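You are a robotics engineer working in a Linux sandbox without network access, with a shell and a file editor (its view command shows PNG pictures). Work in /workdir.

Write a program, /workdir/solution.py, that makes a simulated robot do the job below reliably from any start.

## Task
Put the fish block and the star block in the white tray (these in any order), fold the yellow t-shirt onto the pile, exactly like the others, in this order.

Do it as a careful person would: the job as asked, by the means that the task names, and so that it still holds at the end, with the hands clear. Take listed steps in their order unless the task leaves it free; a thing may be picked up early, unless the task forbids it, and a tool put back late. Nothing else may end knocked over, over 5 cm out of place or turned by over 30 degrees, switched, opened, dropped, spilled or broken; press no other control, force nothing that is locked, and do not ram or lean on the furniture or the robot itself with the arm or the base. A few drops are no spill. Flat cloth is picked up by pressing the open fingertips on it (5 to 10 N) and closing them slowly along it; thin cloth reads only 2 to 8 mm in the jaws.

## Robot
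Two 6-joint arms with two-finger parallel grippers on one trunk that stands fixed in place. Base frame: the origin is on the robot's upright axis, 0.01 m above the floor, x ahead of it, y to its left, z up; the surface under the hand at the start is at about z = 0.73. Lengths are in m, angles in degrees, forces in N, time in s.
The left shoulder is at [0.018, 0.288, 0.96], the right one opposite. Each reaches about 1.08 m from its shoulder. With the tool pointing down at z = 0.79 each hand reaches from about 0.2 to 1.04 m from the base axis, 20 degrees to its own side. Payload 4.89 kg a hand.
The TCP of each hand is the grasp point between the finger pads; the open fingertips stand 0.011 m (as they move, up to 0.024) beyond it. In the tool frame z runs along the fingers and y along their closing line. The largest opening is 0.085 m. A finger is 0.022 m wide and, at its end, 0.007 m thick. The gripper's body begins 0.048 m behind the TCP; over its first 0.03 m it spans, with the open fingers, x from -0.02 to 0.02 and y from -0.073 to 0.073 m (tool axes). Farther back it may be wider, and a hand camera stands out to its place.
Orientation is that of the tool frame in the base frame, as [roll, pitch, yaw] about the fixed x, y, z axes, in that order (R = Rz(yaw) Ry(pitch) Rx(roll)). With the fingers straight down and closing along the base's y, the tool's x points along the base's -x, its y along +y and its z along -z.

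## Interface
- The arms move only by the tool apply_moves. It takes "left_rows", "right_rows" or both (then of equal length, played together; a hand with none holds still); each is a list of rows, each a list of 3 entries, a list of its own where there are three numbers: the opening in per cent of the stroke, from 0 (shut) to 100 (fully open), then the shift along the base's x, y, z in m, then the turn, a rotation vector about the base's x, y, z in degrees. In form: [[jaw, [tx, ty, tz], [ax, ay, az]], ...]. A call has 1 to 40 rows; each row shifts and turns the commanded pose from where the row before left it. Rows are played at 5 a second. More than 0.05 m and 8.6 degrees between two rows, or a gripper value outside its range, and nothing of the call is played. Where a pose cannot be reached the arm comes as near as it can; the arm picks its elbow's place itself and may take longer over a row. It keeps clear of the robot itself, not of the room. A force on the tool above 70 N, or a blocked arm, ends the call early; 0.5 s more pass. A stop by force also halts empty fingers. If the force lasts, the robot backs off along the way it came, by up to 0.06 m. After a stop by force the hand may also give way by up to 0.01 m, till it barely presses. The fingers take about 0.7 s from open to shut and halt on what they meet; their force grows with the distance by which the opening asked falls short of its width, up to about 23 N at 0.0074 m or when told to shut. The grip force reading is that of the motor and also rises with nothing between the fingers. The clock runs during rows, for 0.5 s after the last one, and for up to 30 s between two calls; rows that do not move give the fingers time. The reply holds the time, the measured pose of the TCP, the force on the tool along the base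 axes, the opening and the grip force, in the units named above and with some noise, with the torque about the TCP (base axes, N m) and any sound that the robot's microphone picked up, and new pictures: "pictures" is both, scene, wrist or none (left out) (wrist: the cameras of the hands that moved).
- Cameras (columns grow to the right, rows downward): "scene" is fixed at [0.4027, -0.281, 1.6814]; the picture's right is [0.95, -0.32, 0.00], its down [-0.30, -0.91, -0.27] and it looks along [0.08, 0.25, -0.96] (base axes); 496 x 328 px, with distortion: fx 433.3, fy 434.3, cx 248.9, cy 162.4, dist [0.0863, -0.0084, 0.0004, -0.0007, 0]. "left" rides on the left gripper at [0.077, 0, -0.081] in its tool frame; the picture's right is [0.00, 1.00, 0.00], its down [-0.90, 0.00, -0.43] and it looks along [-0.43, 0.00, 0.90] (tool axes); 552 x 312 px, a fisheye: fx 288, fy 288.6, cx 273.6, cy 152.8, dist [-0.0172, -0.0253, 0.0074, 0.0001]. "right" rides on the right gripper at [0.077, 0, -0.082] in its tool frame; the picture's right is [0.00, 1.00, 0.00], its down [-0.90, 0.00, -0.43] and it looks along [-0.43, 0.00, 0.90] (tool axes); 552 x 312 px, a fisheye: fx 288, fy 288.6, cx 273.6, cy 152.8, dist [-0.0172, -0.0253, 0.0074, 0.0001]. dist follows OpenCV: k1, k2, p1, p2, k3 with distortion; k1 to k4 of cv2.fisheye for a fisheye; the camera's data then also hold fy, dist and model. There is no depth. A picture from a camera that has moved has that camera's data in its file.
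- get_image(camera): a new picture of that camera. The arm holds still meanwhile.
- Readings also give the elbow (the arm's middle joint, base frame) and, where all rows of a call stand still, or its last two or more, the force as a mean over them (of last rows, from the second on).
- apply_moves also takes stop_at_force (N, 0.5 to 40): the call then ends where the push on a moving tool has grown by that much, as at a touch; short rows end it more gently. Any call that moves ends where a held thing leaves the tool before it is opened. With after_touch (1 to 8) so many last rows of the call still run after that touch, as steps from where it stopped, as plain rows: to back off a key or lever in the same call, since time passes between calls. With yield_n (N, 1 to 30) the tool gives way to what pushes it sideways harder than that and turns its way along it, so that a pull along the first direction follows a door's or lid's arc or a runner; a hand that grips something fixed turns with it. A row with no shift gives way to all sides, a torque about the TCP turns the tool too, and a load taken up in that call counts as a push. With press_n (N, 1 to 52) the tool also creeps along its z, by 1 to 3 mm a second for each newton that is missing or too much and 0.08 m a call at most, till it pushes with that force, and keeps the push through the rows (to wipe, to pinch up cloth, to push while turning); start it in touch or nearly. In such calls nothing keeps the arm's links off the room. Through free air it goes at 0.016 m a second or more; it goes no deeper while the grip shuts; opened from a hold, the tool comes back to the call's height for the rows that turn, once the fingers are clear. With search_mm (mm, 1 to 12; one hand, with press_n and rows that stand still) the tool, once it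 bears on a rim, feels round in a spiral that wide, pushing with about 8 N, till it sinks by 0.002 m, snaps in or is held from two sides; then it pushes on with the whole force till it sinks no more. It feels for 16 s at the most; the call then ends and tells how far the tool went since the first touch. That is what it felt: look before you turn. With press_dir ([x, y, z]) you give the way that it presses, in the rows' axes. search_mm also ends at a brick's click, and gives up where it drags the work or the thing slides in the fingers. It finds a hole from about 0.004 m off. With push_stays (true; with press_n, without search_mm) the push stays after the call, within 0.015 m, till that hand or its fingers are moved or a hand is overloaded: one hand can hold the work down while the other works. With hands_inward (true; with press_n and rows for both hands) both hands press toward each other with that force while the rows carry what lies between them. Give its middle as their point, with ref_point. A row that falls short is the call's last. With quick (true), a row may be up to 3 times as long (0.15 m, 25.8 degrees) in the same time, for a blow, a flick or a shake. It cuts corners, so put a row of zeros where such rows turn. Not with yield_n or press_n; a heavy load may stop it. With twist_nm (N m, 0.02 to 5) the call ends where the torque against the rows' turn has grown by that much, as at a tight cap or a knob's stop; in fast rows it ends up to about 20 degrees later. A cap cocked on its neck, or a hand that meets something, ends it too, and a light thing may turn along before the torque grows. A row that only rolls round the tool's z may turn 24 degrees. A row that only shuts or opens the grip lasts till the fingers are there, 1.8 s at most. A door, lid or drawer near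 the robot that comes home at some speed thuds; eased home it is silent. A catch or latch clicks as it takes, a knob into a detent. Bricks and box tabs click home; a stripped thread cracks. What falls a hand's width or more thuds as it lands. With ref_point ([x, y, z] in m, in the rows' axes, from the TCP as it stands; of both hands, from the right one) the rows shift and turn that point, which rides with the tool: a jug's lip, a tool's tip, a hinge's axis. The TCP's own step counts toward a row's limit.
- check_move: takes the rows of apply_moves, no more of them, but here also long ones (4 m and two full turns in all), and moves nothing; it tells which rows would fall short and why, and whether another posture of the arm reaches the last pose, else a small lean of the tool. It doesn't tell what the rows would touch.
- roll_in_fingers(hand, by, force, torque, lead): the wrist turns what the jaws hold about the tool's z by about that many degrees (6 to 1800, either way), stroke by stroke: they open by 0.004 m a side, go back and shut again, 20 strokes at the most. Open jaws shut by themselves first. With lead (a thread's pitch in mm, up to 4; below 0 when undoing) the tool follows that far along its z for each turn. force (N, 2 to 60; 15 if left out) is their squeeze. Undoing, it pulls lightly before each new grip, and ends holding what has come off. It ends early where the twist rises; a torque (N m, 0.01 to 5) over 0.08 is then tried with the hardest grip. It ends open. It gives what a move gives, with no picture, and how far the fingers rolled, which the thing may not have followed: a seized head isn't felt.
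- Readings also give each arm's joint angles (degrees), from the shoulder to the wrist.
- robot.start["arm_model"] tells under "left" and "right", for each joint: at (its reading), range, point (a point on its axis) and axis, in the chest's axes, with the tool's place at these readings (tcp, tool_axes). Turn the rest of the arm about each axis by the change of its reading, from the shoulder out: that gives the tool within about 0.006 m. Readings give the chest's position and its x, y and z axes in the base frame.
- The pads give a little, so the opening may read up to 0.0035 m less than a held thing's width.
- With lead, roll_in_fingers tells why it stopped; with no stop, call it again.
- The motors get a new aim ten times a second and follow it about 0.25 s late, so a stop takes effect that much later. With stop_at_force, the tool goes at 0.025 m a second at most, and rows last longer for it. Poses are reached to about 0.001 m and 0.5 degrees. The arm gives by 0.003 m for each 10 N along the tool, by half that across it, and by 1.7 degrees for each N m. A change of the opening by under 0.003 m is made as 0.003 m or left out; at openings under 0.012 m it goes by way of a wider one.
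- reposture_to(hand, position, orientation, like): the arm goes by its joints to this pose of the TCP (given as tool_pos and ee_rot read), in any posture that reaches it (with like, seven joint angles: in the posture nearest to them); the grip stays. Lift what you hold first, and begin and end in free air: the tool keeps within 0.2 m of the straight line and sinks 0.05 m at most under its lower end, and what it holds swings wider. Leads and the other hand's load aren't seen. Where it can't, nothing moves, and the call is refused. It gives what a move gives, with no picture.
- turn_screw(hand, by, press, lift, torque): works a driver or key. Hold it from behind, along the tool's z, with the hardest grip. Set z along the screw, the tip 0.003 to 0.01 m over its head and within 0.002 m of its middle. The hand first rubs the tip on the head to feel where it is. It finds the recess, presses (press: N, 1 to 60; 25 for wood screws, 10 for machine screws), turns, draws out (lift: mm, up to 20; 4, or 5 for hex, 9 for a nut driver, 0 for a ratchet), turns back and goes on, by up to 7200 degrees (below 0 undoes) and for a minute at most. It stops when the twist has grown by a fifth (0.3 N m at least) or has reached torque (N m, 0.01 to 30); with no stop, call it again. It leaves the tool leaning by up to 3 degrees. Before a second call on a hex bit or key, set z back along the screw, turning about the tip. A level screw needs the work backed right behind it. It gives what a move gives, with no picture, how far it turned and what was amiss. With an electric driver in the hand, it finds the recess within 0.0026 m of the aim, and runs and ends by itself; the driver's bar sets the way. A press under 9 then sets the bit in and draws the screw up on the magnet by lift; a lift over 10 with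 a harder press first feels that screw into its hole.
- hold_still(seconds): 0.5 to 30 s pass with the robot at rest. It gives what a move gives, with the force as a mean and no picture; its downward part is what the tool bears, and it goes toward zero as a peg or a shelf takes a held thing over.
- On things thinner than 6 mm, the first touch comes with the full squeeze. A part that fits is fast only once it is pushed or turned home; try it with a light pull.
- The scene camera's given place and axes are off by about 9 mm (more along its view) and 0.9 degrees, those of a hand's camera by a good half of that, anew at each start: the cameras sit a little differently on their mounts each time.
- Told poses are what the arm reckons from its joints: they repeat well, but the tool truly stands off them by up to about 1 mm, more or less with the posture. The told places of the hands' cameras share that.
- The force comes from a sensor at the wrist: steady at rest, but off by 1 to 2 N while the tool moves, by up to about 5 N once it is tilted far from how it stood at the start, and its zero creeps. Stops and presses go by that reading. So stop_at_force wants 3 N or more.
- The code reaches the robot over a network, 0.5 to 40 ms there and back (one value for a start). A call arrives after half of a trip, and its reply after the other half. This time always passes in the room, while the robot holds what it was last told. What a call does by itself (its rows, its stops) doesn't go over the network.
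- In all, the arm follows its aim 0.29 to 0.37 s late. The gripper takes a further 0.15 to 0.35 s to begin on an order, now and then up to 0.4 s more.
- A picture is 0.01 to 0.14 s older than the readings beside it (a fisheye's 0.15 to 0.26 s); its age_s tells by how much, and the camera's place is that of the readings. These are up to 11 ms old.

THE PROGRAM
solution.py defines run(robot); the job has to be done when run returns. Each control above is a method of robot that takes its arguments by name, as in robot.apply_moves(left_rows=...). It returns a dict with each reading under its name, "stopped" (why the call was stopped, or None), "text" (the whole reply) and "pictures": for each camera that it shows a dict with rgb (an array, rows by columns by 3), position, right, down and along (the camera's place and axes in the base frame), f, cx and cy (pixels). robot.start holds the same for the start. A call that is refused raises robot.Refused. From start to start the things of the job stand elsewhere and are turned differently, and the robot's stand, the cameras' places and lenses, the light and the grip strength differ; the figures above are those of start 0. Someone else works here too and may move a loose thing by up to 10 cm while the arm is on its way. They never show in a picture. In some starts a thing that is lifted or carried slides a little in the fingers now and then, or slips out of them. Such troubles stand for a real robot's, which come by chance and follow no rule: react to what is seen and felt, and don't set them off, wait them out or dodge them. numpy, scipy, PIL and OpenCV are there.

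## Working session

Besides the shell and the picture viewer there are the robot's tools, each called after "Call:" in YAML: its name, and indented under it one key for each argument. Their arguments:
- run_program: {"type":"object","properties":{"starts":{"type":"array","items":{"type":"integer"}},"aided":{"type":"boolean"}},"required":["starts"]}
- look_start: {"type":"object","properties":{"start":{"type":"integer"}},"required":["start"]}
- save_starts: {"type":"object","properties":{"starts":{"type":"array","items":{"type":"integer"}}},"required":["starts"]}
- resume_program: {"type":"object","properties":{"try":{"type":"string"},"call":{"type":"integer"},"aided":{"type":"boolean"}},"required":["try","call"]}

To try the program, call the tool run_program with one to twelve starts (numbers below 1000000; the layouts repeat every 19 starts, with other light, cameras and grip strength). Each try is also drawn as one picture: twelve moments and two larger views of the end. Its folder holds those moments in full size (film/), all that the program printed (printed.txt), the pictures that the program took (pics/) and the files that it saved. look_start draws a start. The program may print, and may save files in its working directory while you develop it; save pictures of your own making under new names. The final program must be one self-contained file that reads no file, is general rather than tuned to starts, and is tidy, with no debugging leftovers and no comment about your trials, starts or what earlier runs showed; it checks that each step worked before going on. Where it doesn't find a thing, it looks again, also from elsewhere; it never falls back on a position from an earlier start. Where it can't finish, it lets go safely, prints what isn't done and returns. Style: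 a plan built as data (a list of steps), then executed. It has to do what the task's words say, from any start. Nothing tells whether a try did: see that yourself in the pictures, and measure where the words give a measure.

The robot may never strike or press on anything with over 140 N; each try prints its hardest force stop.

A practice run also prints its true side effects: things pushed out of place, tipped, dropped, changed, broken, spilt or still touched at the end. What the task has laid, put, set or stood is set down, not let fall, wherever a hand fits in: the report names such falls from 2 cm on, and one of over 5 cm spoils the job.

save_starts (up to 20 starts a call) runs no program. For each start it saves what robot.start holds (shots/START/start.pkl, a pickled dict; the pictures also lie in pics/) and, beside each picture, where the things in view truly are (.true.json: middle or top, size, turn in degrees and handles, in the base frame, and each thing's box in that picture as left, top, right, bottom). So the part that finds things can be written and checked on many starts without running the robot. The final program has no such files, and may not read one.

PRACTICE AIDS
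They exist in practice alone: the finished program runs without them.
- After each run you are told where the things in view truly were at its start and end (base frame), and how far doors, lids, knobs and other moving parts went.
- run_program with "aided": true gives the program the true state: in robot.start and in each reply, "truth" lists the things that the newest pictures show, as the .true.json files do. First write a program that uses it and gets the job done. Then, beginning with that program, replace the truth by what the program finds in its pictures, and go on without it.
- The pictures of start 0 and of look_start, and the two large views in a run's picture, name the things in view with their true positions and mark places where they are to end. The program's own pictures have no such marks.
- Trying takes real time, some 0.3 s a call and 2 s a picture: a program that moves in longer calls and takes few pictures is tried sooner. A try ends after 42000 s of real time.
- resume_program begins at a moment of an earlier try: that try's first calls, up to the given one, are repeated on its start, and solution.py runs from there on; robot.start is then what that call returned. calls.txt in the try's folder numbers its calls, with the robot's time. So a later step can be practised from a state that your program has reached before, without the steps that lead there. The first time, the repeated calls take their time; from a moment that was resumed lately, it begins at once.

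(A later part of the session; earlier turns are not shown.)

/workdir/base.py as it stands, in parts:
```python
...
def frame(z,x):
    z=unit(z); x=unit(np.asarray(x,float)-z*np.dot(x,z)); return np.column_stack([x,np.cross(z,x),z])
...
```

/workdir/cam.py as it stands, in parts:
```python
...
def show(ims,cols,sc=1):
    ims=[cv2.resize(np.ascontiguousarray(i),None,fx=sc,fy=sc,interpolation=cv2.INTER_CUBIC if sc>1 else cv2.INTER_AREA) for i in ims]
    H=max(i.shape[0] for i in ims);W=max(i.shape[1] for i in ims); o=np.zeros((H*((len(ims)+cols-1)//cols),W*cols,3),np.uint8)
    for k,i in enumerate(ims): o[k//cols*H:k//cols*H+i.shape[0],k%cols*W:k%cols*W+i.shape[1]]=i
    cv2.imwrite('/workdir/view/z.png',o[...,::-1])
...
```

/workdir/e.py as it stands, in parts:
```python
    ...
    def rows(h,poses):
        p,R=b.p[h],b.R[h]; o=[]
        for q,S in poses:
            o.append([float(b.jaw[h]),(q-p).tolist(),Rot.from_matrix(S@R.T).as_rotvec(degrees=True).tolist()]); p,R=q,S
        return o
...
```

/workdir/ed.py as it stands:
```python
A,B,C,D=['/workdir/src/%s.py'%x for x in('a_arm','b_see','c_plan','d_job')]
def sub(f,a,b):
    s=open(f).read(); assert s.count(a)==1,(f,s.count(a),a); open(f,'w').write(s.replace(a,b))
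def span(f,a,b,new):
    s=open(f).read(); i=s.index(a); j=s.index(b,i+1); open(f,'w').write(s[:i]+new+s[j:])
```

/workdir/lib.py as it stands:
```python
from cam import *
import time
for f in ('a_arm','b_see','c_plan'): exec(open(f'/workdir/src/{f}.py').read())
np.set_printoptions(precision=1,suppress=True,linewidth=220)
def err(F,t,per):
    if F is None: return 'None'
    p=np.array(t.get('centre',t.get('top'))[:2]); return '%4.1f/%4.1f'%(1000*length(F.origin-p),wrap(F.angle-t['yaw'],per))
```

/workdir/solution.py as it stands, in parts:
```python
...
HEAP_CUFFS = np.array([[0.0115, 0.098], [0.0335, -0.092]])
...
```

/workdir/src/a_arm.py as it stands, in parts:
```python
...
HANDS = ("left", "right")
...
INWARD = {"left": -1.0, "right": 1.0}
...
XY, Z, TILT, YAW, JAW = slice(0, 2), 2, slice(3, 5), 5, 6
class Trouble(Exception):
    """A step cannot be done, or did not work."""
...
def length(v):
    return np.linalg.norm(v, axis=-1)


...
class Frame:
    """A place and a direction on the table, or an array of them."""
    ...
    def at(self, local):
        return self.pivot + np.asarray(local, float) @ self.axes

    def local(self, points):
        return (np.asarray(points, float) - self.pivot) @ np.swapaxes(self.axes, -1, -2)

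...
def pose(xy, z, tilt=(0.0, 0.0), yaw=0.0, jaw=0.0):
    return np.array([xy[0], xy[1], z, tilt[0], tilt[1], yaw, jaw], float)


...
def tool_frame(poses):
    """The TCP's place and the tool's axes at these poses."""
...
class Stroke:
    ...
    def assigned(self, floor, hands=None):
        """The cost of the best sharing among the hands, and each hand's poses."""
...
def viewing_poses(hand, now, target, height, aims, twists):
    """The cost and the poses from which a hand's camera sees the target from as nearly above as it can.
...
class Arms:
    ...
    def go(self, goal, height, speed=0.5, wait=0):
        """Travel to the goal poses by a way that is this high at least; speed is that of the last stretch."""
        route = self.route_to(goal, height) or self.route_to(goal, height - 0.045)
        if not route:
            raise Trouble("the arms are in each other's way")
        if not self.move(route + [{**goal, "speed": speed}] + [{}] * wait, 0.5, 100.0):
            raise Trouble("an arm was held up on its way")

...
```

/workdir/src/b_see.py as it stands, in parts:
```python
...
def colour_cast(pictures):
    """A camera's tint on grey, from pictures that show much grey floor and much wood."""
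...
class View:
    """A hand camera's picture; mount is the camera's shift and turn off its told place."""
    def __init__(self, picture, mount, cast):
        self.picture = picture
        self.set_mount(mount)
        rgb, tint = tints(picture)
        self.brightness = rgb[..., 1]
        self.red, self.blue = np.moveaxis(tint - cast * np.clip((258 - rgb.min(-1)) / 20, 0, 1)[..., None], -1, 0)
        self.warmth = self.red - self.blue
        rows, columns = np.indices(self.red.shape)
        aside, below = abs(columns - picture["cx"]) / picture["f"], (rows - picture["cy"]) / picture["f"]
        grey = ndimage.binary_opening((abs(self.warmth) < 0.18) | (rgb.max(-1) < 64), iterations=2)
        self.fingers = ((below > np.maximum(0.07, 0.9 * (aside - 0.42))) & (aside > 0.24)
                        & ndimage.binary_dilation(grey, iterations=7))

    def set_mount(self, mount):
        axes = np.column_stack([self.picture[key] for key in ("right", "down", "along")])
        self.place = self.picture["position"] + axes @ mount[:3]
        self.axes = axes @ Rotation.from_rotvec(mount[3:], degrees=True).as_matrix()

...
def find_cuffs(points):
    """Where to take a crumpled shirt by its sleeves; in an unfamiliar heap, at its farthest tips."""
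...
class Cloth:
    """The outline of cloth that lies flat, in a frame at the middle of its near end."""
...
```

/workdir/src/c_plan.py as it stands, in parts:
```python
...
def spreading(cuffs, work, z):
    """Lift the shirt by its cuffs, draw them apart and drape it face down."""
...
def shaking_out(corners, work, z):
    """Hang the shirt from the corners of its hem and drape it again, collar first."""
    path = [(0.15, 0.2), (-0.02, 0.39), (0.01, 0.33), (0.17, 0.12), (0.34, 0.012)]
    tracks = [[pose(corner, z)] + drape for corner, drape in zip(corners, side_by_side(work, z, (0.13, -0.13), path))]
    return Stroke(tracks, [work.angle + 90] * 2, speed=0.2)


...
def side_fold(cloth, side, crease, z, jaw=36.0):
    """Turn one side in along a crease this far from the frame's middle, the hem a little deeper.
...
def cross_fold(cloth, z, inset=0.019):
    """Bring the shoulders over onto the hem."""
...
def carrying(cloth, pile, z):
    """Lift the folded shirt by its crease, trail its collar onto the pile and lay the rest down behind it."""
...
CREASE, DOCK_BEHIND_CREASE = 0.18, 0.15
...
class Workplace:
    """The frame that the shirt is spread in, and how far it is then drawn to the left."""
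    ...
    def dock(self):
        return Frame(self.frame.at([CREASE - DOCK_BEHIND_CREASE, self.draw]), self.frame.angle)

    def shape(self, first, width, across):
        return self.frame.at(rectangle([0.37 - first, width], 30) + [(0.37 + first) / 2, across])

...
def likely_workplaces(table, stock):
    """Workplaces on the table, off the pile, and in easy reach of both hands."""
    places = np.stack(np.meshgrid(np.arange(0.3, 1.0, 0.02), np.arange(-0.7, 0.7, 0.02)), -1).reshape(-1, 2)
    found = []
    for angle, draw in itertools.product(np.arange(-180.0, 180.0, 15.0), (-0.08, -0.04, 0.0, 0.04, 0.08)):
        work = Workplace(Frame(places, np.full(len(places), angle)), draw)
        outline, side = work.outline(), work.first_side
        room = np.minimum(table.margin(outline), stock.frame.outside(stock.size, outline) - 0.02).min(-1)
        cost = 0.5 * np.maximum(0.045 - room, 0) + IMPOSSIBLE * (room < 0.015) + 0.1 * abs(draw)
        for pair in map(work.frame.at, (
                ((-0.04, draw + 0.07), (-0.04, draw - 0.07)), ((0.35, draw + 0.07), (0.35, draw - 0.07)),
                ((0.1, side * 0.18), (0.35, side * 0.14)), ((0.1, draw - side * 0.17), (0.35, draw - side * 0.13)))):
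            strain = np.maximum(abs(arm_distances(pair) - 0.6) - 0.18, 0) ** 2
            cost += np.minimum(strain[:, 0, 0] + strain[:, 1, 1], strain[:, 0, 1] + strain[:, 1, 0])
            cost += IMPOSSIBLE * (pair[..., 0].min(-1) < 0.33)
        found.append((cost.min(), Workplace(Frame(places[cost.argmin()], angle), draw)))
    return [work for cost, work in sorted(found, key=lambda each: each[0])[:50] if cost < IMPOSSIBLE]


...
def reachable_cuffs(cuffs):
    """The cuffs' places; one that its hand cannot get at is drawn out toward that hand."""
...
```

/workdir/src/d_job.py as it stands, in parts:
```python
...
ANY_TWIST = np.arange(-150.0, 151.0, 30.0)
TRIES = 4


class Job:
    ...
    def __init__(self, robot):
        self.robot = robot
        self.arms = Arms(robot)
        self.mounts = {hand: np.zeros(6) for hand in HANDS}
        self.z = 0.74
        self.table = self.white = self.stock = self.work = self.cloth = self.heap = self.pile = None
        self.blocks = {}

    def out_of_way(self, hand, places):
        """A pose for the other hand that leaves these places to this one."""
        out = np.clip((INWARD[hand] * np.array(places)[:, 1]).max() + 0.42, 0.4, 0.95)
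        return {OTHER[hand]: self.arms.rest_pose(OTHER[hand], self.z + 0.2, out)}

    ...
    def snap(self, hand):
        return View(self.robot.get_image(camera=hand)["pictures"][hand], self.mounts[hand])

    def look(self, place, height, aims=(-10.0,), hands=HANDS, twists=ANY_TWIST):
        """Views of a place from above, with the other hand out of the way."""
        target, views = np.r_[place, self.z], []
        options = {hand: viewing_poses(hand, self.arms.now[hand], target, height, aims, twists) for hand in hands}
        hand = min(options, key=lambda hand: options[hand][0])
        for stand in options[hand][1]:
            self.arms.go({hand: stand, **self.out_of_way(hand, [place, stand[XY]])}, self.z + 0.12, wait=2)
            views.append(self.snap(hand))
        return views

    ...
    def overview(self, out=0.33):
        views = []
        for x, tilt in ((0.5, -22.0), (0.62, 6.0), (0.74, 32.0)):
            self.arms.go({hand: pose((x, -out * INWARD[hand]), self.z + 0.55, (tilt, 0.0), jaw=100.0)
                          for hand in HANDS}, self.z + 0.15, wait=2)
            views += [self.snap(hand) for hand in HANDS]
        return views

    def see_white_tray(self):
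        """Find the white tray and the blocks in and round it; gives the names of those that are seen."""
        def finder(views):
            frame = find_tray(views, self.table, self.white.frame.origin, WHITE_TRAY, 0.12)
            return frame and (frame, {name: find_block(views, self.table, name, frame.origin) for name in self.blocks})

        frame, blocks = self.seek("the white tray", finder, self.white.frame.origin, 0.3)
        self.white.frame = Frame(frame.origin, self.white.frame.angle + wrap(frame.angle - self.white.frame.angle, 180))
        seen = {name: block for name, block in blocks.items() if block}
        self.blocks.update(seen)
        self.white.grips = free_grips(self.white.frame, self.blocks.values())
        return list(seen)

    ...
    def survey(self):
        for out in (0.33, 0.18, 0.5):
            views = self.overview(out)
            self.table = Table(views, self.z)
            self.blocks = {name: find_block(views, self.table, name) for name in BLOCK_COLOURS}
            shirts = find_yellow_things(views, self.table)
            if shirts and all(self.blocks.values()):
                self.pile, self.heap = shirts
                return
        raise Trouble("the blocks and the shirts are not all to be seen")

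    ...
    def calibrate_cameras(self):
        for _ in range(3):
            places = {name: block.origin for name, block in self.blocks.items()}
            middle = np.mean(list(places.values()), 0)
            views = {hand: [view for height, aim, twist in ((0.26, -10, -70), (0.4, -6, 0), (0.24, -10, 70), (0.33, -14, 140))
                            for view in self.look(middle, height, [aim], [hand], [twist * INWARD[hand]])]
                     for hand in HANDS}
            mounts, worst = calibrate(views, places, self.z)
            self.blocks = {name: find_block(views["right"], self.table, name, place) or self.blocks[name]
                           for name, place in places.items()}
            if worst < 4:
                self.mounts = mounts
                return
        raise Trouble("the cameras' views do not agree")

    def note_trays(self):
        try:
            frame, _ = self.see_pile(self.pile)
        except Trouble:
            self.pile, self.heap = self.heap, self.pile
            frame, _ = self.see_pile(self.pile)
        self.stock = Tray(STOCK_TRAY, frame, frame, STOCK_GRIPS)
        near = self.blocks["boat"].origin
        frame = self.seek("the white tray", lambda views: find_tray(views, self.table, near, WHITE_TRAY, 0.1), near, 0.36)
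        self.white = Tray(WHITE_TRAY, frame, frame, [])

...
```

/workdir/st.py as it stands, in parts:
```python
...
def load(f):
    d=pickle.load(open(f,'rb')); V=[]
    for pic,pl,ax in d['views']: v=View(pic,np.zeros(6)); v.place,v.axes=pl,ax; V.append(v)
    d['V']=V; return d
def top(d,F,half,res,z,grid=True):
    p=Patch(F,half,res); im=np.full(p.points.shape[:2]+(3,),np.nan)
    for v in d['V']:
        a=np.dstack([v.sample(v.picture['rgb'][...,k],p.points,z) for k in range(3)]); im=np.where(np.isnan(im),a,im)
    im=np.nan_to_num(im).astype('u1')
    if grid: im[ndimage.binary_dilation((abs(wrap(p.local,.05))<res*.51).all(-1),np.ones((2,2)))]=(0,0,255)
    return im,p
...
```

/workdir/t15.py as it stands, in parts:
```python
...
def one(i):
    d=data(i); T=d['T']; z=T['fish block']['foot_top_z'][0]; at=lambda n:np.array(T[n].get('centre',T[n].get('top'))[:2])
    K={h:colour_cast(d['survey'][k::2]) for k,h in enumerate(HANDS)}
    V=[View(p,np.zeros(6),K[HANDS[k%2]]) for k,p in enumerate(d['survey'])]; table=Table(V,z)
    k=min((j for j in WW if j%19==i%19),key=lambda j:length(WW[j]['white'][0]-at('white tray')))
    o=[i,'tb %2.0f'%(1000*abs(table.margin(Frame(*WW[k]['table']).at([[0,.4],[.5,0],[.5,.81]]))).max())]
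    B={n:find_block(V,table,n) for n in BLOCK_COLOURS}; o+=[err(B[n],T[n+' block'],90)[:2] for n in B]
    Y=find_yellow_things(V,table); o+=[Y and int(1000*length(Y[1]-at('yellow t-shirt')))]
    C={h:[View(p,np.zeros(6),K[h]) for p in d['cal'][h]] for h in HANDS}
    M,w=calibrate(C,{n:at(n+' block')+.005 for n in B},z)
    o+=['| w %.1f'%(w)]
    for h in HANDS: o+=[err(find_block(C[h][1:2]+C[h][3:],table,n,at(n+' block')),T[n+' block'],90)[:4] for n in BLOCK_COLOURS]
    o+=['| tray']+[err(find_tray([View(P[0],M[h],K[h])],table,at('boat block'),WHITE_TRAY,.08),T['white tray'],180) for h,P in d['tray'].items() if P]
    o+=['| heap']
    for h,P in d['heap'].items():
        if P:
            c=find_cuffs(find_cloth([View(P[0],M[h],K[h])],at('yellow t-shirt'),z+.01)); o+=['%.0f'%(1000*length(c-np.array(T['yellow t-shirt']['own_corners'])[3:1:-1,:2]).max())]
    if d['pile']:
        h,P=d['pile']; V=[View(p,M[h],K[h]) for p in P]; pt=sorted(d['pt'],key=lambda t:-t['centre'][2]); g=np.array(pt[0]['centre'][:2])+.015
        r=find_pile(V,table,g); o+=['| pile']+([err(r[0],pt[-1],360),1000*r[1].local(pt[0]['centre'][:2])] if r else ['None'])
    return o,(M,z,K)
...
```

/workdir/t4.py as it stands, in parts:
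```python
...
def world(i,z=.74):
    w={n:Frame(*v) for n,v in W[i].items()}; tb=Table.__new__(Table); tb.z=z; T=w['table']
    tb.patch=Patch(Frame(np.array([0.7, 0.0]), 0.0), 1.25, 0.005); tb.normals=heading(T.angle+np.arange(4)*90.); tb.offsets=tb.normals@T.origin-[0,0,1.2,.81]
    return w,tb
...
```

```bash
cd /workdir && python - <<'E'
from ed import *
span(B,'        grey = ndimage.binary_opening','    def set_mount','''        grey = ndimage.binary_opening((abs(self.warmth) < 0.18) | (rgb.max(-1) < 64), iterations=2)
        zone = (below > np.maximum(0.07, 0.9 * (aside - 0.42))) & (aside > 0.24)
        joined = ndimage.binary_propagation(rows == rows.max(), mask=zone & ndimage.binary_dilation(grey, iterations=2))
        self.fingers = zone & ndimage.binary_dilation(joined, iterations=5)

''')
sub(D,'''        self.mounts = {hand: np.zeros(6) for hand in HANDS}
''','''        self.mounts = {hand: np.zeros(6) for hand in HANDS}
        self.casts = {hand: np.zeros(2) for hand in HANDS}
        self.glare = {hand: 0.0 for hand in HANDS}
''')
sub(D,'["pictures"][hand], self.mounts[hand])','["pictures"][hand], self.mounts[hand], self.casts[hand])')
span(D,'    def look(self','    def see_white_tray','''    def look(self, place, height, aims, hand, twists):
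        """Views of a place from above, with the other hand out of the way."""
        views = []
        for stand in viewing_poses(hand, self.arms.now[hand], np.r_[place, self.z], height, aims, twists)[1]:
            self.arms.go({hand: stand, **self.out_of_way(hand, [place, stand[XY]])}, self.z + 0.12, wait=2)
            views.append(self.snap(hand))
        return views

    def seek(self, what, finder, place, height, aims=(-10.0,), pale=False):
        """What the finder makes of views of a place; where it finds nothing, of other and higher ones.

        pale: the thing is lost in glare, so the less dazzled camera is preferred.
        """
        def cost(hand):
            return (viewing_poses(hand, self.arms.now[hand], np.r_[place, self.z], height, aims, ANY_TWIST)[0]
                    + pale * 6 * max(0.0, self.glare[hand] - 0.15))

        best, other = sorted(HANDS, key=cost)
        for hand, higher, twists in ((best, 0.0, ANY_TWIST), (best, 0.06, (60.0, 90.0)),
                                     (other, 0.03, ANY_TWIST), (best, 0.12, (-60.0, -90.0))):
            views = self.look(place, height + higher, aims, hand, twists)
            found = finder(views) if views else None
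            if found is not None:
                return found
        raise Trouble(f"{what} is not to be found")

    def overview(self, out=0.33):
        """Views of the whole table, which also tell each camera's colour cast."""
        pictures = {hand: [] for hand in HANDS}
        for x, tilt in ((0.5, -22.0), (0.62, 6.0), (0.74, 32.0)):
            self.arms.go({hand: pose((x, -out * INWARD[hand]), self.z + 0.55, (tilt, 0.0), jaw=100.0)
                          for hand in HANDS}, self.z + 0.15, wait=2)
            for hand in HANDS:
                pictures[hand].append(self.snap(hand).picture)
        self.casts = {hand: colour_cast(pictures[hand]) for hand in HANDS}
        return [View(picture, self.mounts[hand], self.casts[hand]) for hand in HANDS for picture in pictures[hand]]

''')
sub(D,'finder, self.white.frame.origin, 0.3)','finder, self.white.frame.origin, 0.3, pale=True)')
sub(D,'WHITE_TRAY, 0.1), near, 0.36)','WHITE_TRAY, 0.1),\n                          near, 0.36, pale=True)')
sub(D,'''        for out in (0.33, 0.18, 0.5):
            views = self.overview(out)
''','''        views = []
        for out in (0.33, 0.18, 0.5):
            views += self.overview(out)
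''')
span(D,'            views = {hand: [view for height','            mounts, worst','''            views = {hand: [view for height, aim, twist in CALIBRATION_VIEWS
                            for view in self.look(middle, height, [aim], hand, [twist * INWARD[hand]])]
                     for hand in HANDS}
''')
sub(D,'TRIES = 4\n','CALIBRATION_VIEWS = ((0.26, -10, -70), (0.4, -6, 0), (0.24, -10, 70), (0.33, -14, 140))\nTRIES = 4\n')
sub(D,'''                self.mounts = mounts
''','''                self.mounts = mounts
                self.glare = {hand: np.mean([view.brightness > 254 for view in views[hand]]) for hand in HANDS}
''')
E
OMP_NUM_THREADS=1 python t15.py | cut -c1-140 | grep -E "^(23|46|301|40|19|30) "; cat t4.py
```

```text
301 tb 16  3  3  2 5 | w 0.6  0.2  1.2  0.7  0.9  2.3  1.1 | tray  1.5/ 0.0  1.1/ 0.0 | heap 8 8 | pile  1.0/90.0 [2.  0.1]
46 tb  8  1  8  3 19 | w 0.9  0.4  0.8  1.3  0.7  0.7  1.8 | tray  0.5/ 0.0 None | heap 8 7 | pile  1.2/90.0 [1.8 0.6]
40 tb  9  2  5  0 18 | w 1.5  1.0  0.2  1.5  1.3  1.6  1.8 | tray  0.7/-0.5  0.6/-0.5 | heap 8 9 | pile  0.8/90.0 [ 2.7 -0.8]
19 tb  2  5  7  8 18 | w 0.6  1.0  1.6 None  0.6  1.8  0.4 | tray  0.8/ 0.0 | heap 8 | pile  1.1/89.5 [3.6 0.3]
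23 tb  6 10  8 10 8 | w 0.7  0.3  1.1  1.8  0.3  1.6  1.3 | tray  1.0/ 0.0 | heap 8 | pile  1.2/89.5 [1.8 0.4]
30 tb 10  9  7 13 22 | w 0.7  1.6  1.6 None  2.2  1.4  2.3 | tray  3.1/ 0.0 | heap 7 | pile  2.0/89.5 [1.5 2. ]
from lib import *
from multiprocessing import Pool
import sys
W=pickle.load(open('worlds.pkl','rb'))
def world(i,z=.74):
    w={n:Frame(*v) for n,v in W[i].items()}; tb=Table.__new__(Table); tb.z=z; T=w['table']
    tb.patch=Patch(Frame(np.array([0.7, 0.0]), 0.0), 1.25, 0.005); tb.normals=heading(T.angle+np.arange(4)*90.); tb.offsets=tb.normals@T.origin-[0,0,1.2,.81]
    return w,tb
def px(p): return np.int32(np.round(np.stack([(1.0-p[...,1])/.0065,(1.5-p[...,0])/.0065],-1)))
def one(i):
    w,tb=world(i); t0=time.time(); im=np.full((215,307,3),255,'u1'); poly=lambda P,c:cv2.polylines(im,[cv2.convexHull(px(P))],True,c)
    poly(w['table'].at(rectangle([1.2,.81])+[.6,.405]),(0,0,0)); cv2.putText(im,str(i),(3,15),0,.6,(255,0,0),2); o=[i]
    white=Tray(WHITE_TRAY,w['white'],w['white'],[]); stock=Tray(STOCK_TRAY,w['stock'],w['stock'],STOCK_GRIPS); B={n:w[n] for n in BLOCK_COLOURS}
    heap=w['heap'].at(heading(np.arange(0,360,10))*HEAP_RADII[:,None]); cuffs=reachable_cuffs(w['heap'].at(HEAP_CUFFS))
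    for P in(heap,white.outline(),stock.outline()): poly(P,(120,120,120))
    try:
        for n in('fish','star'):
            (h,t),=stowing(B[n],white.frame,[B[m] for m in B if m!=n],tb.z).items(); B[n]=Frame(t[-1,XY],white.frame.angle)
        white.grips=free_grips(white.frame,B.values())
        wp,park=arrangement(tb,white,stock,heap,cuffs); work=wp.frame; o+=[(100*work.origin).round(),work.angle,wp.draw,'effort %.0f'%wp.effort(cuffs,tb.z),'%.0fs'%(time.time()-t0)]
        poly(wp.outline(),(220,180,0)); poly(park.at(rectangle(WHITE_TRAY)),(0,0,255))
        def dr(tr,goal,obs,c):
            for k in range(5):
                if length(tr.frame.origin-goal.origin)<.003 and abs(wrap(tr.frame.angle-goal.angle))<1: break
                (h,t),=dragging(tb,tr,goal,obs).items(); g=tr.frame.local(t[0,XY]); a=tr.frame.angle+t[-1,YAW]-t[0,YAW]; tr.frame=Frame(Frame(t[-1,XY],a).at(-g),a)
                cv2.polylines(im,[px(t)],False,c); o.append('%s%.0f/%.0f'%(h[0],length(t[0,TILT]),t[-1,YAW]-t[0,YAW]))
            o.append('|')
        dr(white,park,np.r_[heap,stock.outline()],(0,0,255)); dock=wp.dock(); poly(dock.at(rectangle(STOCK_TRAY)),(255,0,0))
        dr(stock,dock,np.r_[white.outline(),work.at(rectangle([.195,.176],5)+[.28,wp.draw])],(255,0,0)); dr(stock,stock.home,white.outline(),(0,180,0)); dr(white,white.home,stock.outline(),(0,200,200))
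    except Trouble as e: o.append(str(e))
    return im,o
if __name__=='__main__':
    R=Pool(2).map(one,[int(a) for a in sys.argv[1:]] or list(W),1)
    for im,o in R: print(*o)
    show([r[0] for r in R],5)
```

```bash
cd /workdir && OMP_NUM_THREADS=1 python t4.py | cut -c1-75 > /tmp/a.txt; cp view/z.png view/z1.png; cp src/c_plan.py /tmp/c_bak.py; sed -i 's/(-0.08, -0.04, 0.0, 0.04, 0.08)/(0.0,)/' src/c_plan.py;  OMP_NUM_THREADS=1 python t4.py | cut -c1-85 > /tmp/b.txt; cp /tmp/c_bak.py src/c_plan.py; paste /tmp/a.txt /tmp/b.txt | column -t -s $'\t'
```

```text
bash: column: command not found
```

View /workdir/view/z1.png

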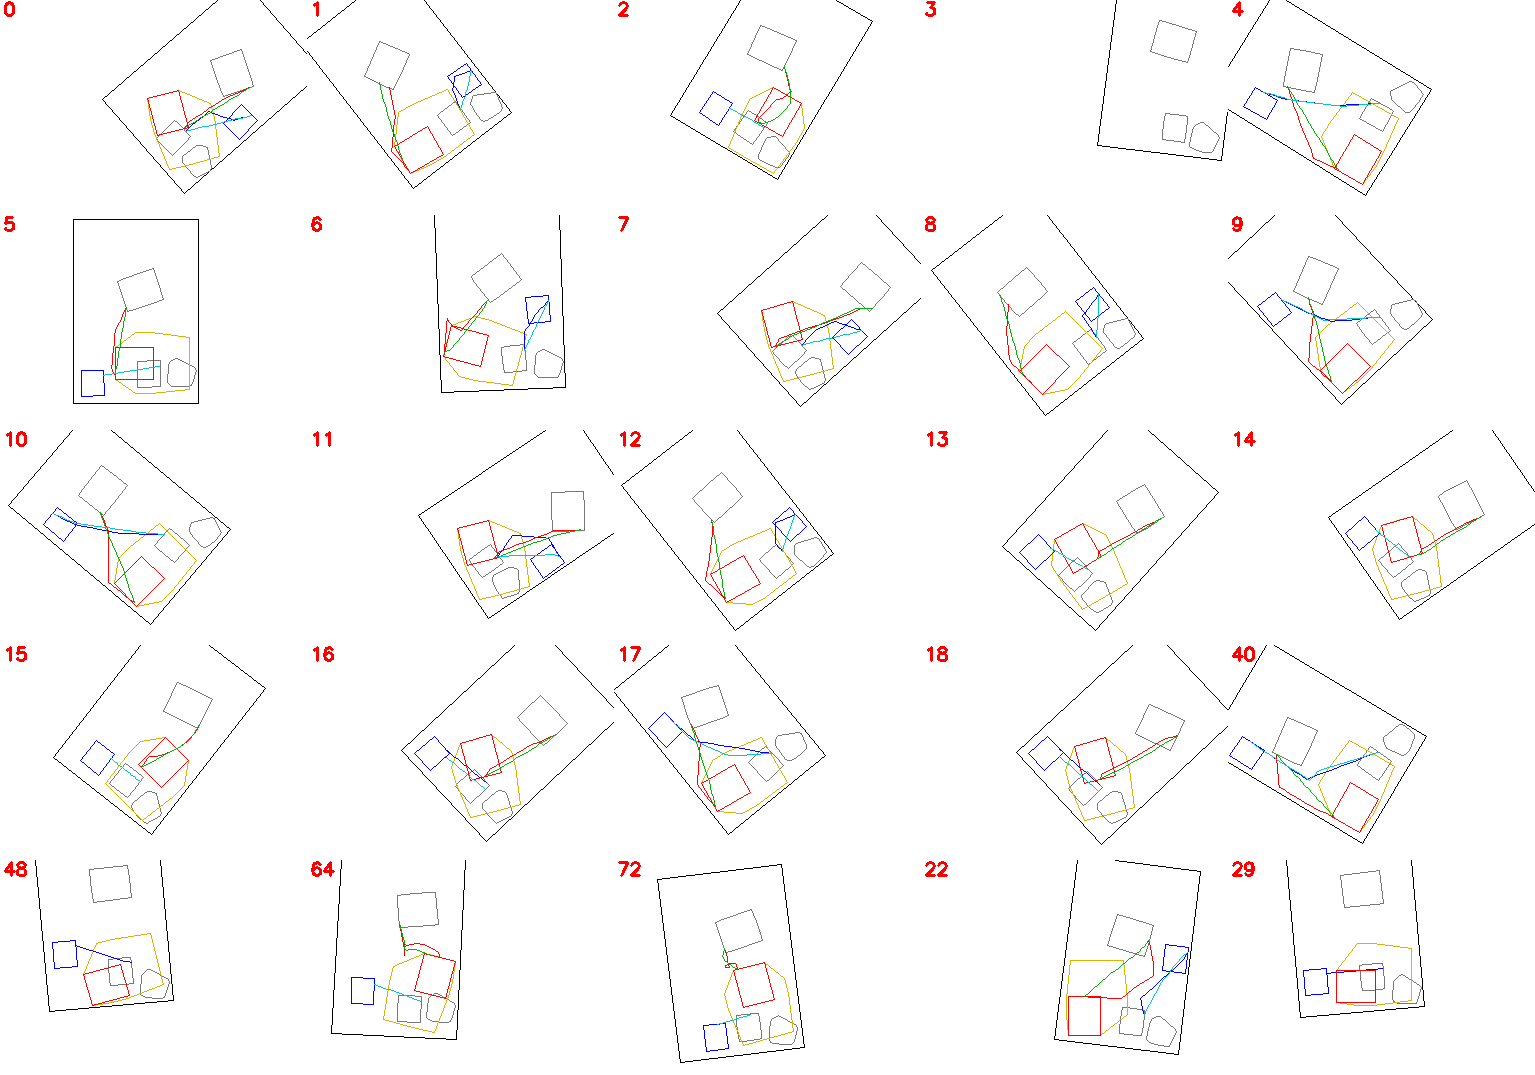

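```bash
cd /workdir && paste <(sed -E 's/ [0-9]+s .*//' /tmp/a.txt) <(sed -E 's/ [0-9]+s / /' /tmp/b.txt)
```

```text
0 [ 82. -16.] -165.0 -0.08 effort 46	0 [ 82. -16.] -165.0 0.0 effort 59 l0/0 | r0/-4 | r0/4 | l0/0 |
1 [58. 34.] -60.0 -0.08 effort 66	1 [56. 34.] -60.0 0.0 effort 77 l36/0 | l0/-36 | l0/36 | l40/0 |
2 [80. -8.] 150.0 0.0 effort 53	2 [80. -8.] 150.0 0.0 effort 53 l0/0 | r42/0 r0/-96 | r4/96 r38/0 | l0/0 |
3 there is no room on the table where both hands can fold	3 there is no room on the table where both hands can fold
4 [48. 24.] -30.0 -0.08 effort 49	4 [60. 36.] -75.0 0.0 effort 68 l0/0 | l0/-64 | l0/64 | l0/0 |
5 [54. 16.] -90.0 0.0 effort 51	5 [44. 10.] -30.0 0.0 effort 38 r0/0 | l0/41 | l0/-41 | r0/0 |
6 [66.  0.] -105.0 0.0 effort 55	6 [66.  0.] -105.0 0.0 effort 55 r0/0 | r4/-52 | r4/52 | r0/0 |
7 [ 84. -16.] -165.0 -0.08 effort 51	7 [ 84. -16.] -165.0 0.0 effort 70 l0/0 | r0/-34 | r0/34 | l0/0 |
8 [48. 22.] -45.0 0.0 effort 47	8 [48. 22.] -45.0 0.0 effort 47 r10/0 | l0/3 | l2/-3 | r12/0 |
9 [54. 32.] -45.0 -0.08 effort 64	9 [66. 36.] -75.0 0.0 effort 100 l2/0 | l0/-52 | l0/52 | l4/0 |
10 [50. 12.] -45.0 0.0 effort 46	10 [50. 12.] -45.0 0.0 effort 46 l4/0 | l0/-7 | l0/7 | l6/0 |
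11 [ 82. -18.] -165.0 -0.08 effort 47	11 [ 76. -12.] -150.0 0.0 effort 66 r0/0 | r0/28 | r0/-28 | r0/0 |
12 [52. 24.] -60.0 0.0 effort 52	12 [52. 24.] -60.0 0.0 effort 52 r4/0 | l0/-12 | l0/12 | r4/0 |
13 [76.  0.] -150.0 0.0 effort 39	13 [76.  0.] -150.0 0.0 effort 39 r0/0 | r0/-2 | r0/2 | r0/0 |
14 [ 82. -12.] -165.0 0.0 effort 48	14 [ 82. -12.] -165.0 0.0 effort 48 r0/0 | r0/-13 | r0/13 | r2/0 |
15 [76. -8.] 135.0 0.0 effort 50	15 [76. -8.] 135.0 0.0 effort 50 l0/0 | r6/-109 | r4/109 | l0/0 |
16 [ 80. -12.] -165.0 0.0 effort 43	16 [ 80. -12.] -165.0 0.0 effort 43 r2/0 | r0/-28 | r0/28 | l0/0 |
17 [56. 30.] -60.0 0.0 effort 62	17 [56. 30.] -60.0 0.0 effort 62 l14/0 | l6/11 | l4/-11 | l16/0 |
18 [ 78. -12.] -165.0 0.0 effort 39	18 [ 78. -12.] -165.0 0.0 effort 39 r2/0 | r0/-50 | r0/50 | l0/0 |
40 [46. 26.] -30.0 -0.08 effort 52	40 [56. 40.] -75.0 0.0 effort 79 l6/0 | l0/-51 | l0/51 | l8/0 |
48 [76. 36.] -75.0 -0.08 effort 158	48 [76. 34.] -75.0 0.0 effort 280 l0/0 | a tray is out of reach, or its way is not
64 [80. 24.] 165.0 0.08 effort 67	64 [78. 22.] 165.0 0.0 effort 90 l0/0 | l30/0 l0/-110 | l0/110 l28/0 | l0/0 |
72 [72. 10.] -165.0 0.0 effort 39	72 [72. 10.] -165.0 0.0 effort 39 r0/0 | l0/-94 | l0/94 | r0/0 |
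22 [ 46. -14.] 0.0 0.08 effort 63	22 [ 44. -22.] 15.0 0.0 effort 63 r0/0 | r6/122 | r0/-122 | r0/0 |
29 [76. 20.] -90.0 -0.08 effort 82	29 [74. 20.] -90.0 0.0 effort 98 l0/0 | a tray is out of reach, or its way is not 
```

```bash
cd /workdir && cat > t16.py <<'E'
from t4 import *
def one(a):
    i,x,y,ang=a; z=.74; w,tb=world(i); k=Workplace(Frame(np.array([x,y])/100,ang),0.); cuffs=reachable_cuffs(w['heap'].at(HEAP_CUFFS))
    flat,strip,packet=[Cloth(k.shape(*e),ang) for e in((0,.33,0),(0,.17,0),(CREASE,.17,0))]; o=[i]
    for n,s in dict(spr=spreading(cuffs,k.frame,z),shk=shaking_out(k.frame.at([[0.3, 0.13], [0.3, -0.13]]), k.frame, z),L=side_fold(flat,1,.088,z),R=side_fold(flat,-1,.088,z),X=cross_fold(strip,z),C=carrying(packet,k.dock(),z)).items():
        c,P=s.assigned(z); o+=['%s %.0f'%(n,c)]+['%s%.0f/%.0f'%(h[0],length(t[0,TILT]),np.degrees(np.arcsin(abs(tool_frame(t[0])[1][2,1])))) for h,t in P.items()]+['|']
    print(*o)
for a in[(0,82,-16,-165),(1,56,34,-60),(4,60,36,-75),(7,84,-16,-165),(9,66,36,-75),(11,76,-12,-150),(40,56,40,-75),(64,78,22,165),(17,56,30,-60)]: one(a)
E
OMP_NUM_THREADS=1 python t16.py; for r in 024 025 026; do for d in runs/${r}_*; do awk -v d=$d '/^STEP/{s=$2" "$4" "$5} /INFO pinch/{ for(k=3;k<=NF;k+=5) if($(k+4)>=18) print d,s,$(k+4),$(k+2)}' $d/log.txt; done; done | grep -v across | sort -k5 -n | awk '{print}' | tail -32
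```

```text
0 spr 9 r15/11 l15/0 | shk 2 r0/0 l0/0 | L 7 r0/0 l11/6 | R 4 r0/0 l8/0 | X 29 r26/8 l24/14 | C 7 r0/0 l0/0 |
1 spr 8 l19/5 r15/0 | shk 4 l0/0 r0/0 | L 22 l0/0 r17/14 | R 4 l0/0 r0/0 | X 29 l30/15 r26/8 | C 11 l8/0 r16/0 |
4 spr 10 l21/7 r15/0 | shk 4 l0/0 r0/0 | L 5 l0/0 r4/4 | R 3 l0/0 r0/0 | X 33 l26/8 r29/17 | C 12 l8/0 r16/0 |
7 spr 9 r15/11 l15/0 | shk 3 r0/0 l0/0 | L 10 r0/0 l13/8 | R 4 r0/0 l8/0 | X 37 r22/8 l24/17 | C 8 r0/0 l0/0 |
9 spr 10 l23/3 r15/0 | shk 4 l0/0 r0/0 | L 18 l0/0 r16/12 | R 4 l0/0 r0/0 | X 49 l26/8 r25/18 | C 15 l8/0 r16/0 |
11 spr 8 r15/11 l15/0 | shk 3 r0/0 l0/0 | L 30 r8/0 l18/16 | R 4 l0/0 r0/0 | X 19 r26/8 l26/8 | C 3 r0/0 l0/0 |
40 spr 12 l15/11 r15/0 | shk 4 l0/0 r0/0 | L 3 l0/0 r0/0 | R 3 l0/0 r0/0 | X 42 l26/8 r23/16 | C 14 l8/0 r16/0 |
64 spr 13 r15/11 l15/0 | shk 3 r0/0 l0/0 | L 5 l0/0 r8/0 | R 26 l8/0 r16/16 | X 38 r20/11 l30/15 | C 6 r0/0 l0/0 |
17 spr 9 l22/2 r15/0 | shk 4 l0/0 r0/0 | L 12 l0/0 r10/10 | R 3 l0/0 r0/0 | X 24 l26/8 r26/8 | C 11 l8/0 r16/0 |
runs/024_start1 spread shirt cpu 18 0.0023
runs/024_start8 spread shirt cpu 18 0.0025
runs/025_start10 lay shirt flat 18 0.0048
runs/026_start10 spread shirt cpu 19 0.0024
runs/025_start4 spread shirt cpu 21 0.0036
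runs/026_start4 spread shirt cpu 21 0.0024
runs/025_start17 spread shirt cpu 22 0.0029
runs/024_start5 spread shirt cpu 23 0.0027
runs/025_start5 spread shirt cpu 23 0.0024
runs/025_start9 spread shirt cpu 23 0.0024
runs/026_start5 spread shirt cpu 23 0.0024
runs/026_start6 spread shirt cpu 23 0.0028
```

```bash
cd /workdir && sed -n '/STEP spread/,$p' runs/026_start22/log.txt | cut -c1-210 | head -30; cat st.py; python st.py 026 22 >/dev/null
```

```text
STEP spread the shirt cpu 14
#70 t=110.1 real 1 quick l [0.45  0.399 0.95 ] F [0.3, -0.3, 0.6] w 0.0559 r [ 0.435 -0.569  1.053] F [1.1, -0.8, -0.3] w 0.0852
#71 picture right
#72 t=112.4 real 3 quick l [0.45  0.399 0.95 ] F [0.4, -0.3, 0.4] w 0.0559 r [ 0.485 -0.543  0.759] F [0.6, -0.1, 0.4] w 0.0384
#73 t=114.6 real 17 press_n r [ 0.485 -0.543  0.758] F [-0.4, 0.8, 7.5] w 0.0031
INFO pinch r w 0.0031 tilt 0
#74 t=117.2 real 26 r [ 0.541 -0.433  0.761] F [0.7, -1.0, 0.6] w 0.0031
#75 t=119.5 real 17 r [ 0.541 -0.433  0.81 ] F [-0.3, 0.2, -0.1] w 0.0293
#76 t=121.5 real 1 quick l [0.45  0.399 0.95 ] F [0.6, 0.3, -0.2] w 0.0559 r [ 0.452 -0.509  1.043] F [-0.3, -0.4, -0.2] w 0.0852
#77 picture right
#78 t=123.2 real 1 quick l [0.45  0.399 0.95 ] F [0.5, -0.3, -0.1] w 0.0559 r [ 0.491 -0.498  1.064] F [0.6, -0.3, 0.4] w 0.0852
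#79 picture right
#80 t=125.8 real 2 quick l [ 0.33  -0.434  0.883] F [0.7, 3.5, 1.4] w 0.0401 r [ 0.542 -0.439  0.887] F [0.1, 0.0, -0.1] w 0.0427
ODD ['left hand out of reach, approached as far as the arm can: row 9 (row 9: the arm would meet the other arm; short by 0.035 m and 1.0 degrees)']
STEP slide the pile back cpu 14
STEP slide the white tray back cpu 14
#81 t=128.9 real 2 quick l [0.451 0.4   0.954] F [0.1, -0.1, -0.1] w 0.0401 r [ 0.715 -0.488  0.934] F [-0.3, -0.6, -0.3] w 0.0852
#82 picture right
#83 t=131.3 real 2 quick l [0.451 0.401 0.955] F [-0.6, 0.0, 0.6] w 0.0401 r [ 0.719 -0.607  0.804] F [0.3, -0.1, 0.9] w 0.018
#84 t=133.6 real 2 stop_at_force r [ 0.719 -0.607  0.761] F [0.3, -0.8, 0.4] w 0.018
#85 t=135.9 real 2 r [ 0.719 -0.607  0.761] F [0.1, -0.9, 0.6] w 0.0041
#86 t=140.1 real 35 r [ 0.492 -0.446  0.762] F [0.6, -0.4, -0.2] w 0.0041
#87 t=142.3 real 11 r [ 0.492 -0.447  0.841] F [0.3, -0.1, -0.5] w 0.0149
#88 t=144.2 real 2 quick l [0.451 0.4   0.955] F [0.7, 0.4, 0.3] w 0.0401 r [ 0.505 -0.362  0.934] F [0.4, -0.1, 0.6] w 0.0852
#89 picture right
STEP take the hands away cpu 15
#90 t=146.3 real 1 quick l [0.451 0.42  1.044] F [0.8, -0.1, 0.1] w 0.0847 r [ 0.449 -0.419  1.043] F [0.2, -0.7, 0.0] w 0.0852
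# st.py RUN starts.. [-k regex on step] [-r res] [-c cols]: top-down stage pictures
from lib import *
import sys,re,argparse
def load(f):
    d=pickle.load(open(f,'rb')); V=[]
    for pic,pl,ax in d['views']: v=View(pic,np.zeros(6)); v.place,v.axes=pl,ax; V.append(v)
    d['V']=V; return d
def top(d,F,half,res,z,grid=True):
    p=Patch(F,half,res); im=np.full(p.points.shape[:2]+(3,),np.nan)
    for v in d['V']:
        a=np.dstack([v.sample(v.picture['rgb'][...,k],p.points,z) for k in range(3)]); im=np.where(np.isnan(im),a,im)
    im=np.nan_to_num(im).astype('u1')
    if grid: im[ndimage.binary_dilation((abs(wrap(p.local,.05))<res*.51).all(-1),np.ones((2,2)))]=(0,0,255)
    return im,p
if __name__=='__main__':
    ap=argparse.ArgumentParser(); ap.add_argument('run'); ap.add_argument('starts',nargs='*'); ap.add_argument('-k',default='flat|fold the|on the pile'); ap.add_argument('-r',type=float,default=.002); ap.add_argument('-c',type=int,default=6); ap.add_argument('-H',type=float,default=.24); A=ap.parse_args()
    ims=[]
    for s in A.starts or sorted((f.split('start')[1] for f in glob.glob(f'runs/{A.run}_start*')),key=int):
        for f in sorted(glob.glob(f'runs/{A.run}_start{s}/c*.pkl')):
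            if not re.search(A.k,pickle.load(open(f,'rb'))['step']): continue
            d=load(f); im,p=top(d,Frame((d['points'].max(0)+d['points'].min(0))/2.,d['work'][1] if d['work'] else 0.),A.H,A.r,d['z']+d['up'])
            cv2.putText(im,f"{s} {f[-7:-4]} #{d['n']}",(3,12),0,.42,(200,0,200),1); ims.append(im)
    show(ims,A.c)Traceback (most recent call last):
  File "/workdir/st.py", line 23, in <module>
    show(ims,A.c)
    ~~~~^^^^^^^^^
  File "/workdir/cam.py", line 39, in show
    H=max(i.shape[0] for i in ims);W=max(i.shape[1] for i in ims); o=np.zeros((H*((len(ims)+cols-1)//cols),W*cols,3),np.uint8)
ValueError: max() iterable argument is empty
```

View /workdir/view/z.png

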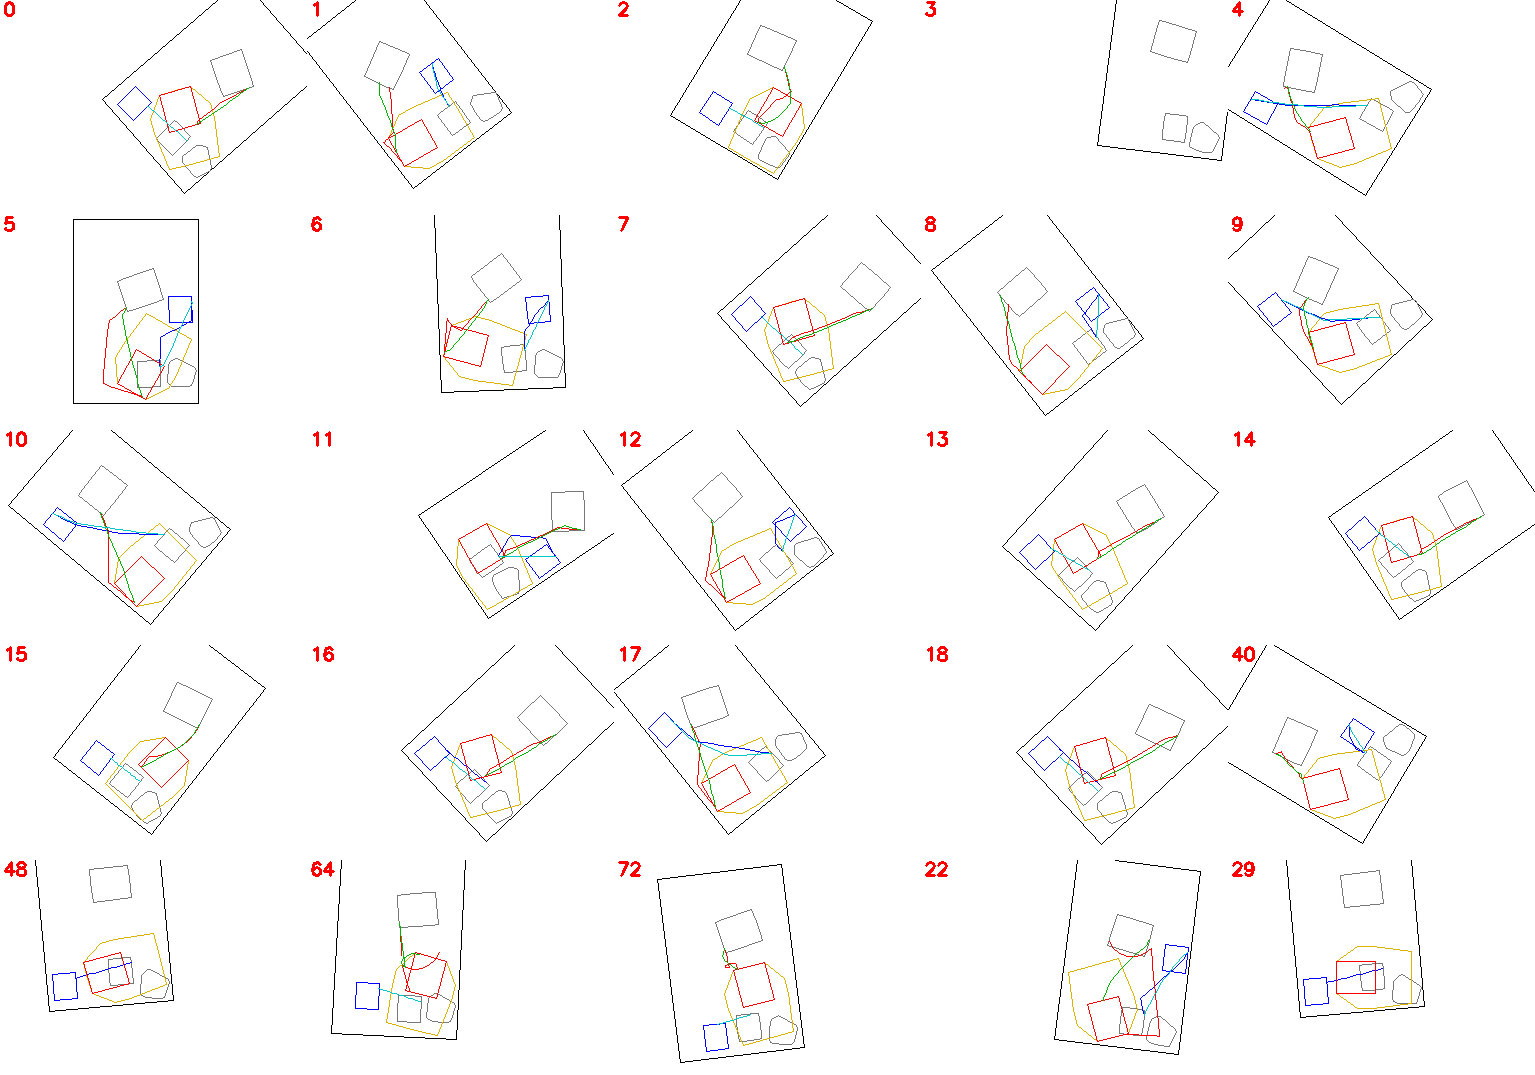

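```bash
cd /workdir && sed -i 's/v=View(pic,np.zeros(6));/v=View(pic,np.zeros(6),d.get("cast",np.zeros(2)));/' st.py && python - <<'E'
from st import *
ims=[]
for s in (22,6,10):
  for k in (2,3):
    d=load(f'runs/026_start{s}/c0{k}.pkl'); F=Frame(d['points'].mean(0).astype(float),180.); im,p=top(d,F,.2,.001,d['z']+.01); im=np.ascontiguousarray(im)
    for j,c in enumerate(d['T']['yellow t-shirt']['own_corners']):
        q=(F.local(c[:2])/.001+200).astype(int); cv2.circle(im,(int(q[1]),int(q[0])),4,(255,0,0),1); cv2.putText(im,str(j),(int(q[1])+5,int(q[0])),0,.5,(255,0,0),1)
    np.set_printoptions(precision=3); print(s,F.origin,find_cuffs(d['points']).ravel()); ims.append(im)
show(ims,4)
E
```

```text
22 [ 0.387 -0.55 ] [ 0.485 -0.543  0.303 -0.6  ]
22 [ 0.427 -0.511] [ 0.32  -0.574  0.542 -0.433]
6 [ 0.53  -0.555] [ 0.624 -0.526  0.459 -0.623]
6 [ 0.57  -0.494] [ 0.673 -0.35   0.476 -0.584]
10 [ 0.84  -0.324] [ 0.891 -0.24   0.834 -0.422]
10 [ 0.833 -0.269] [ 0.825 -0.146  0.831 -0.388]
```

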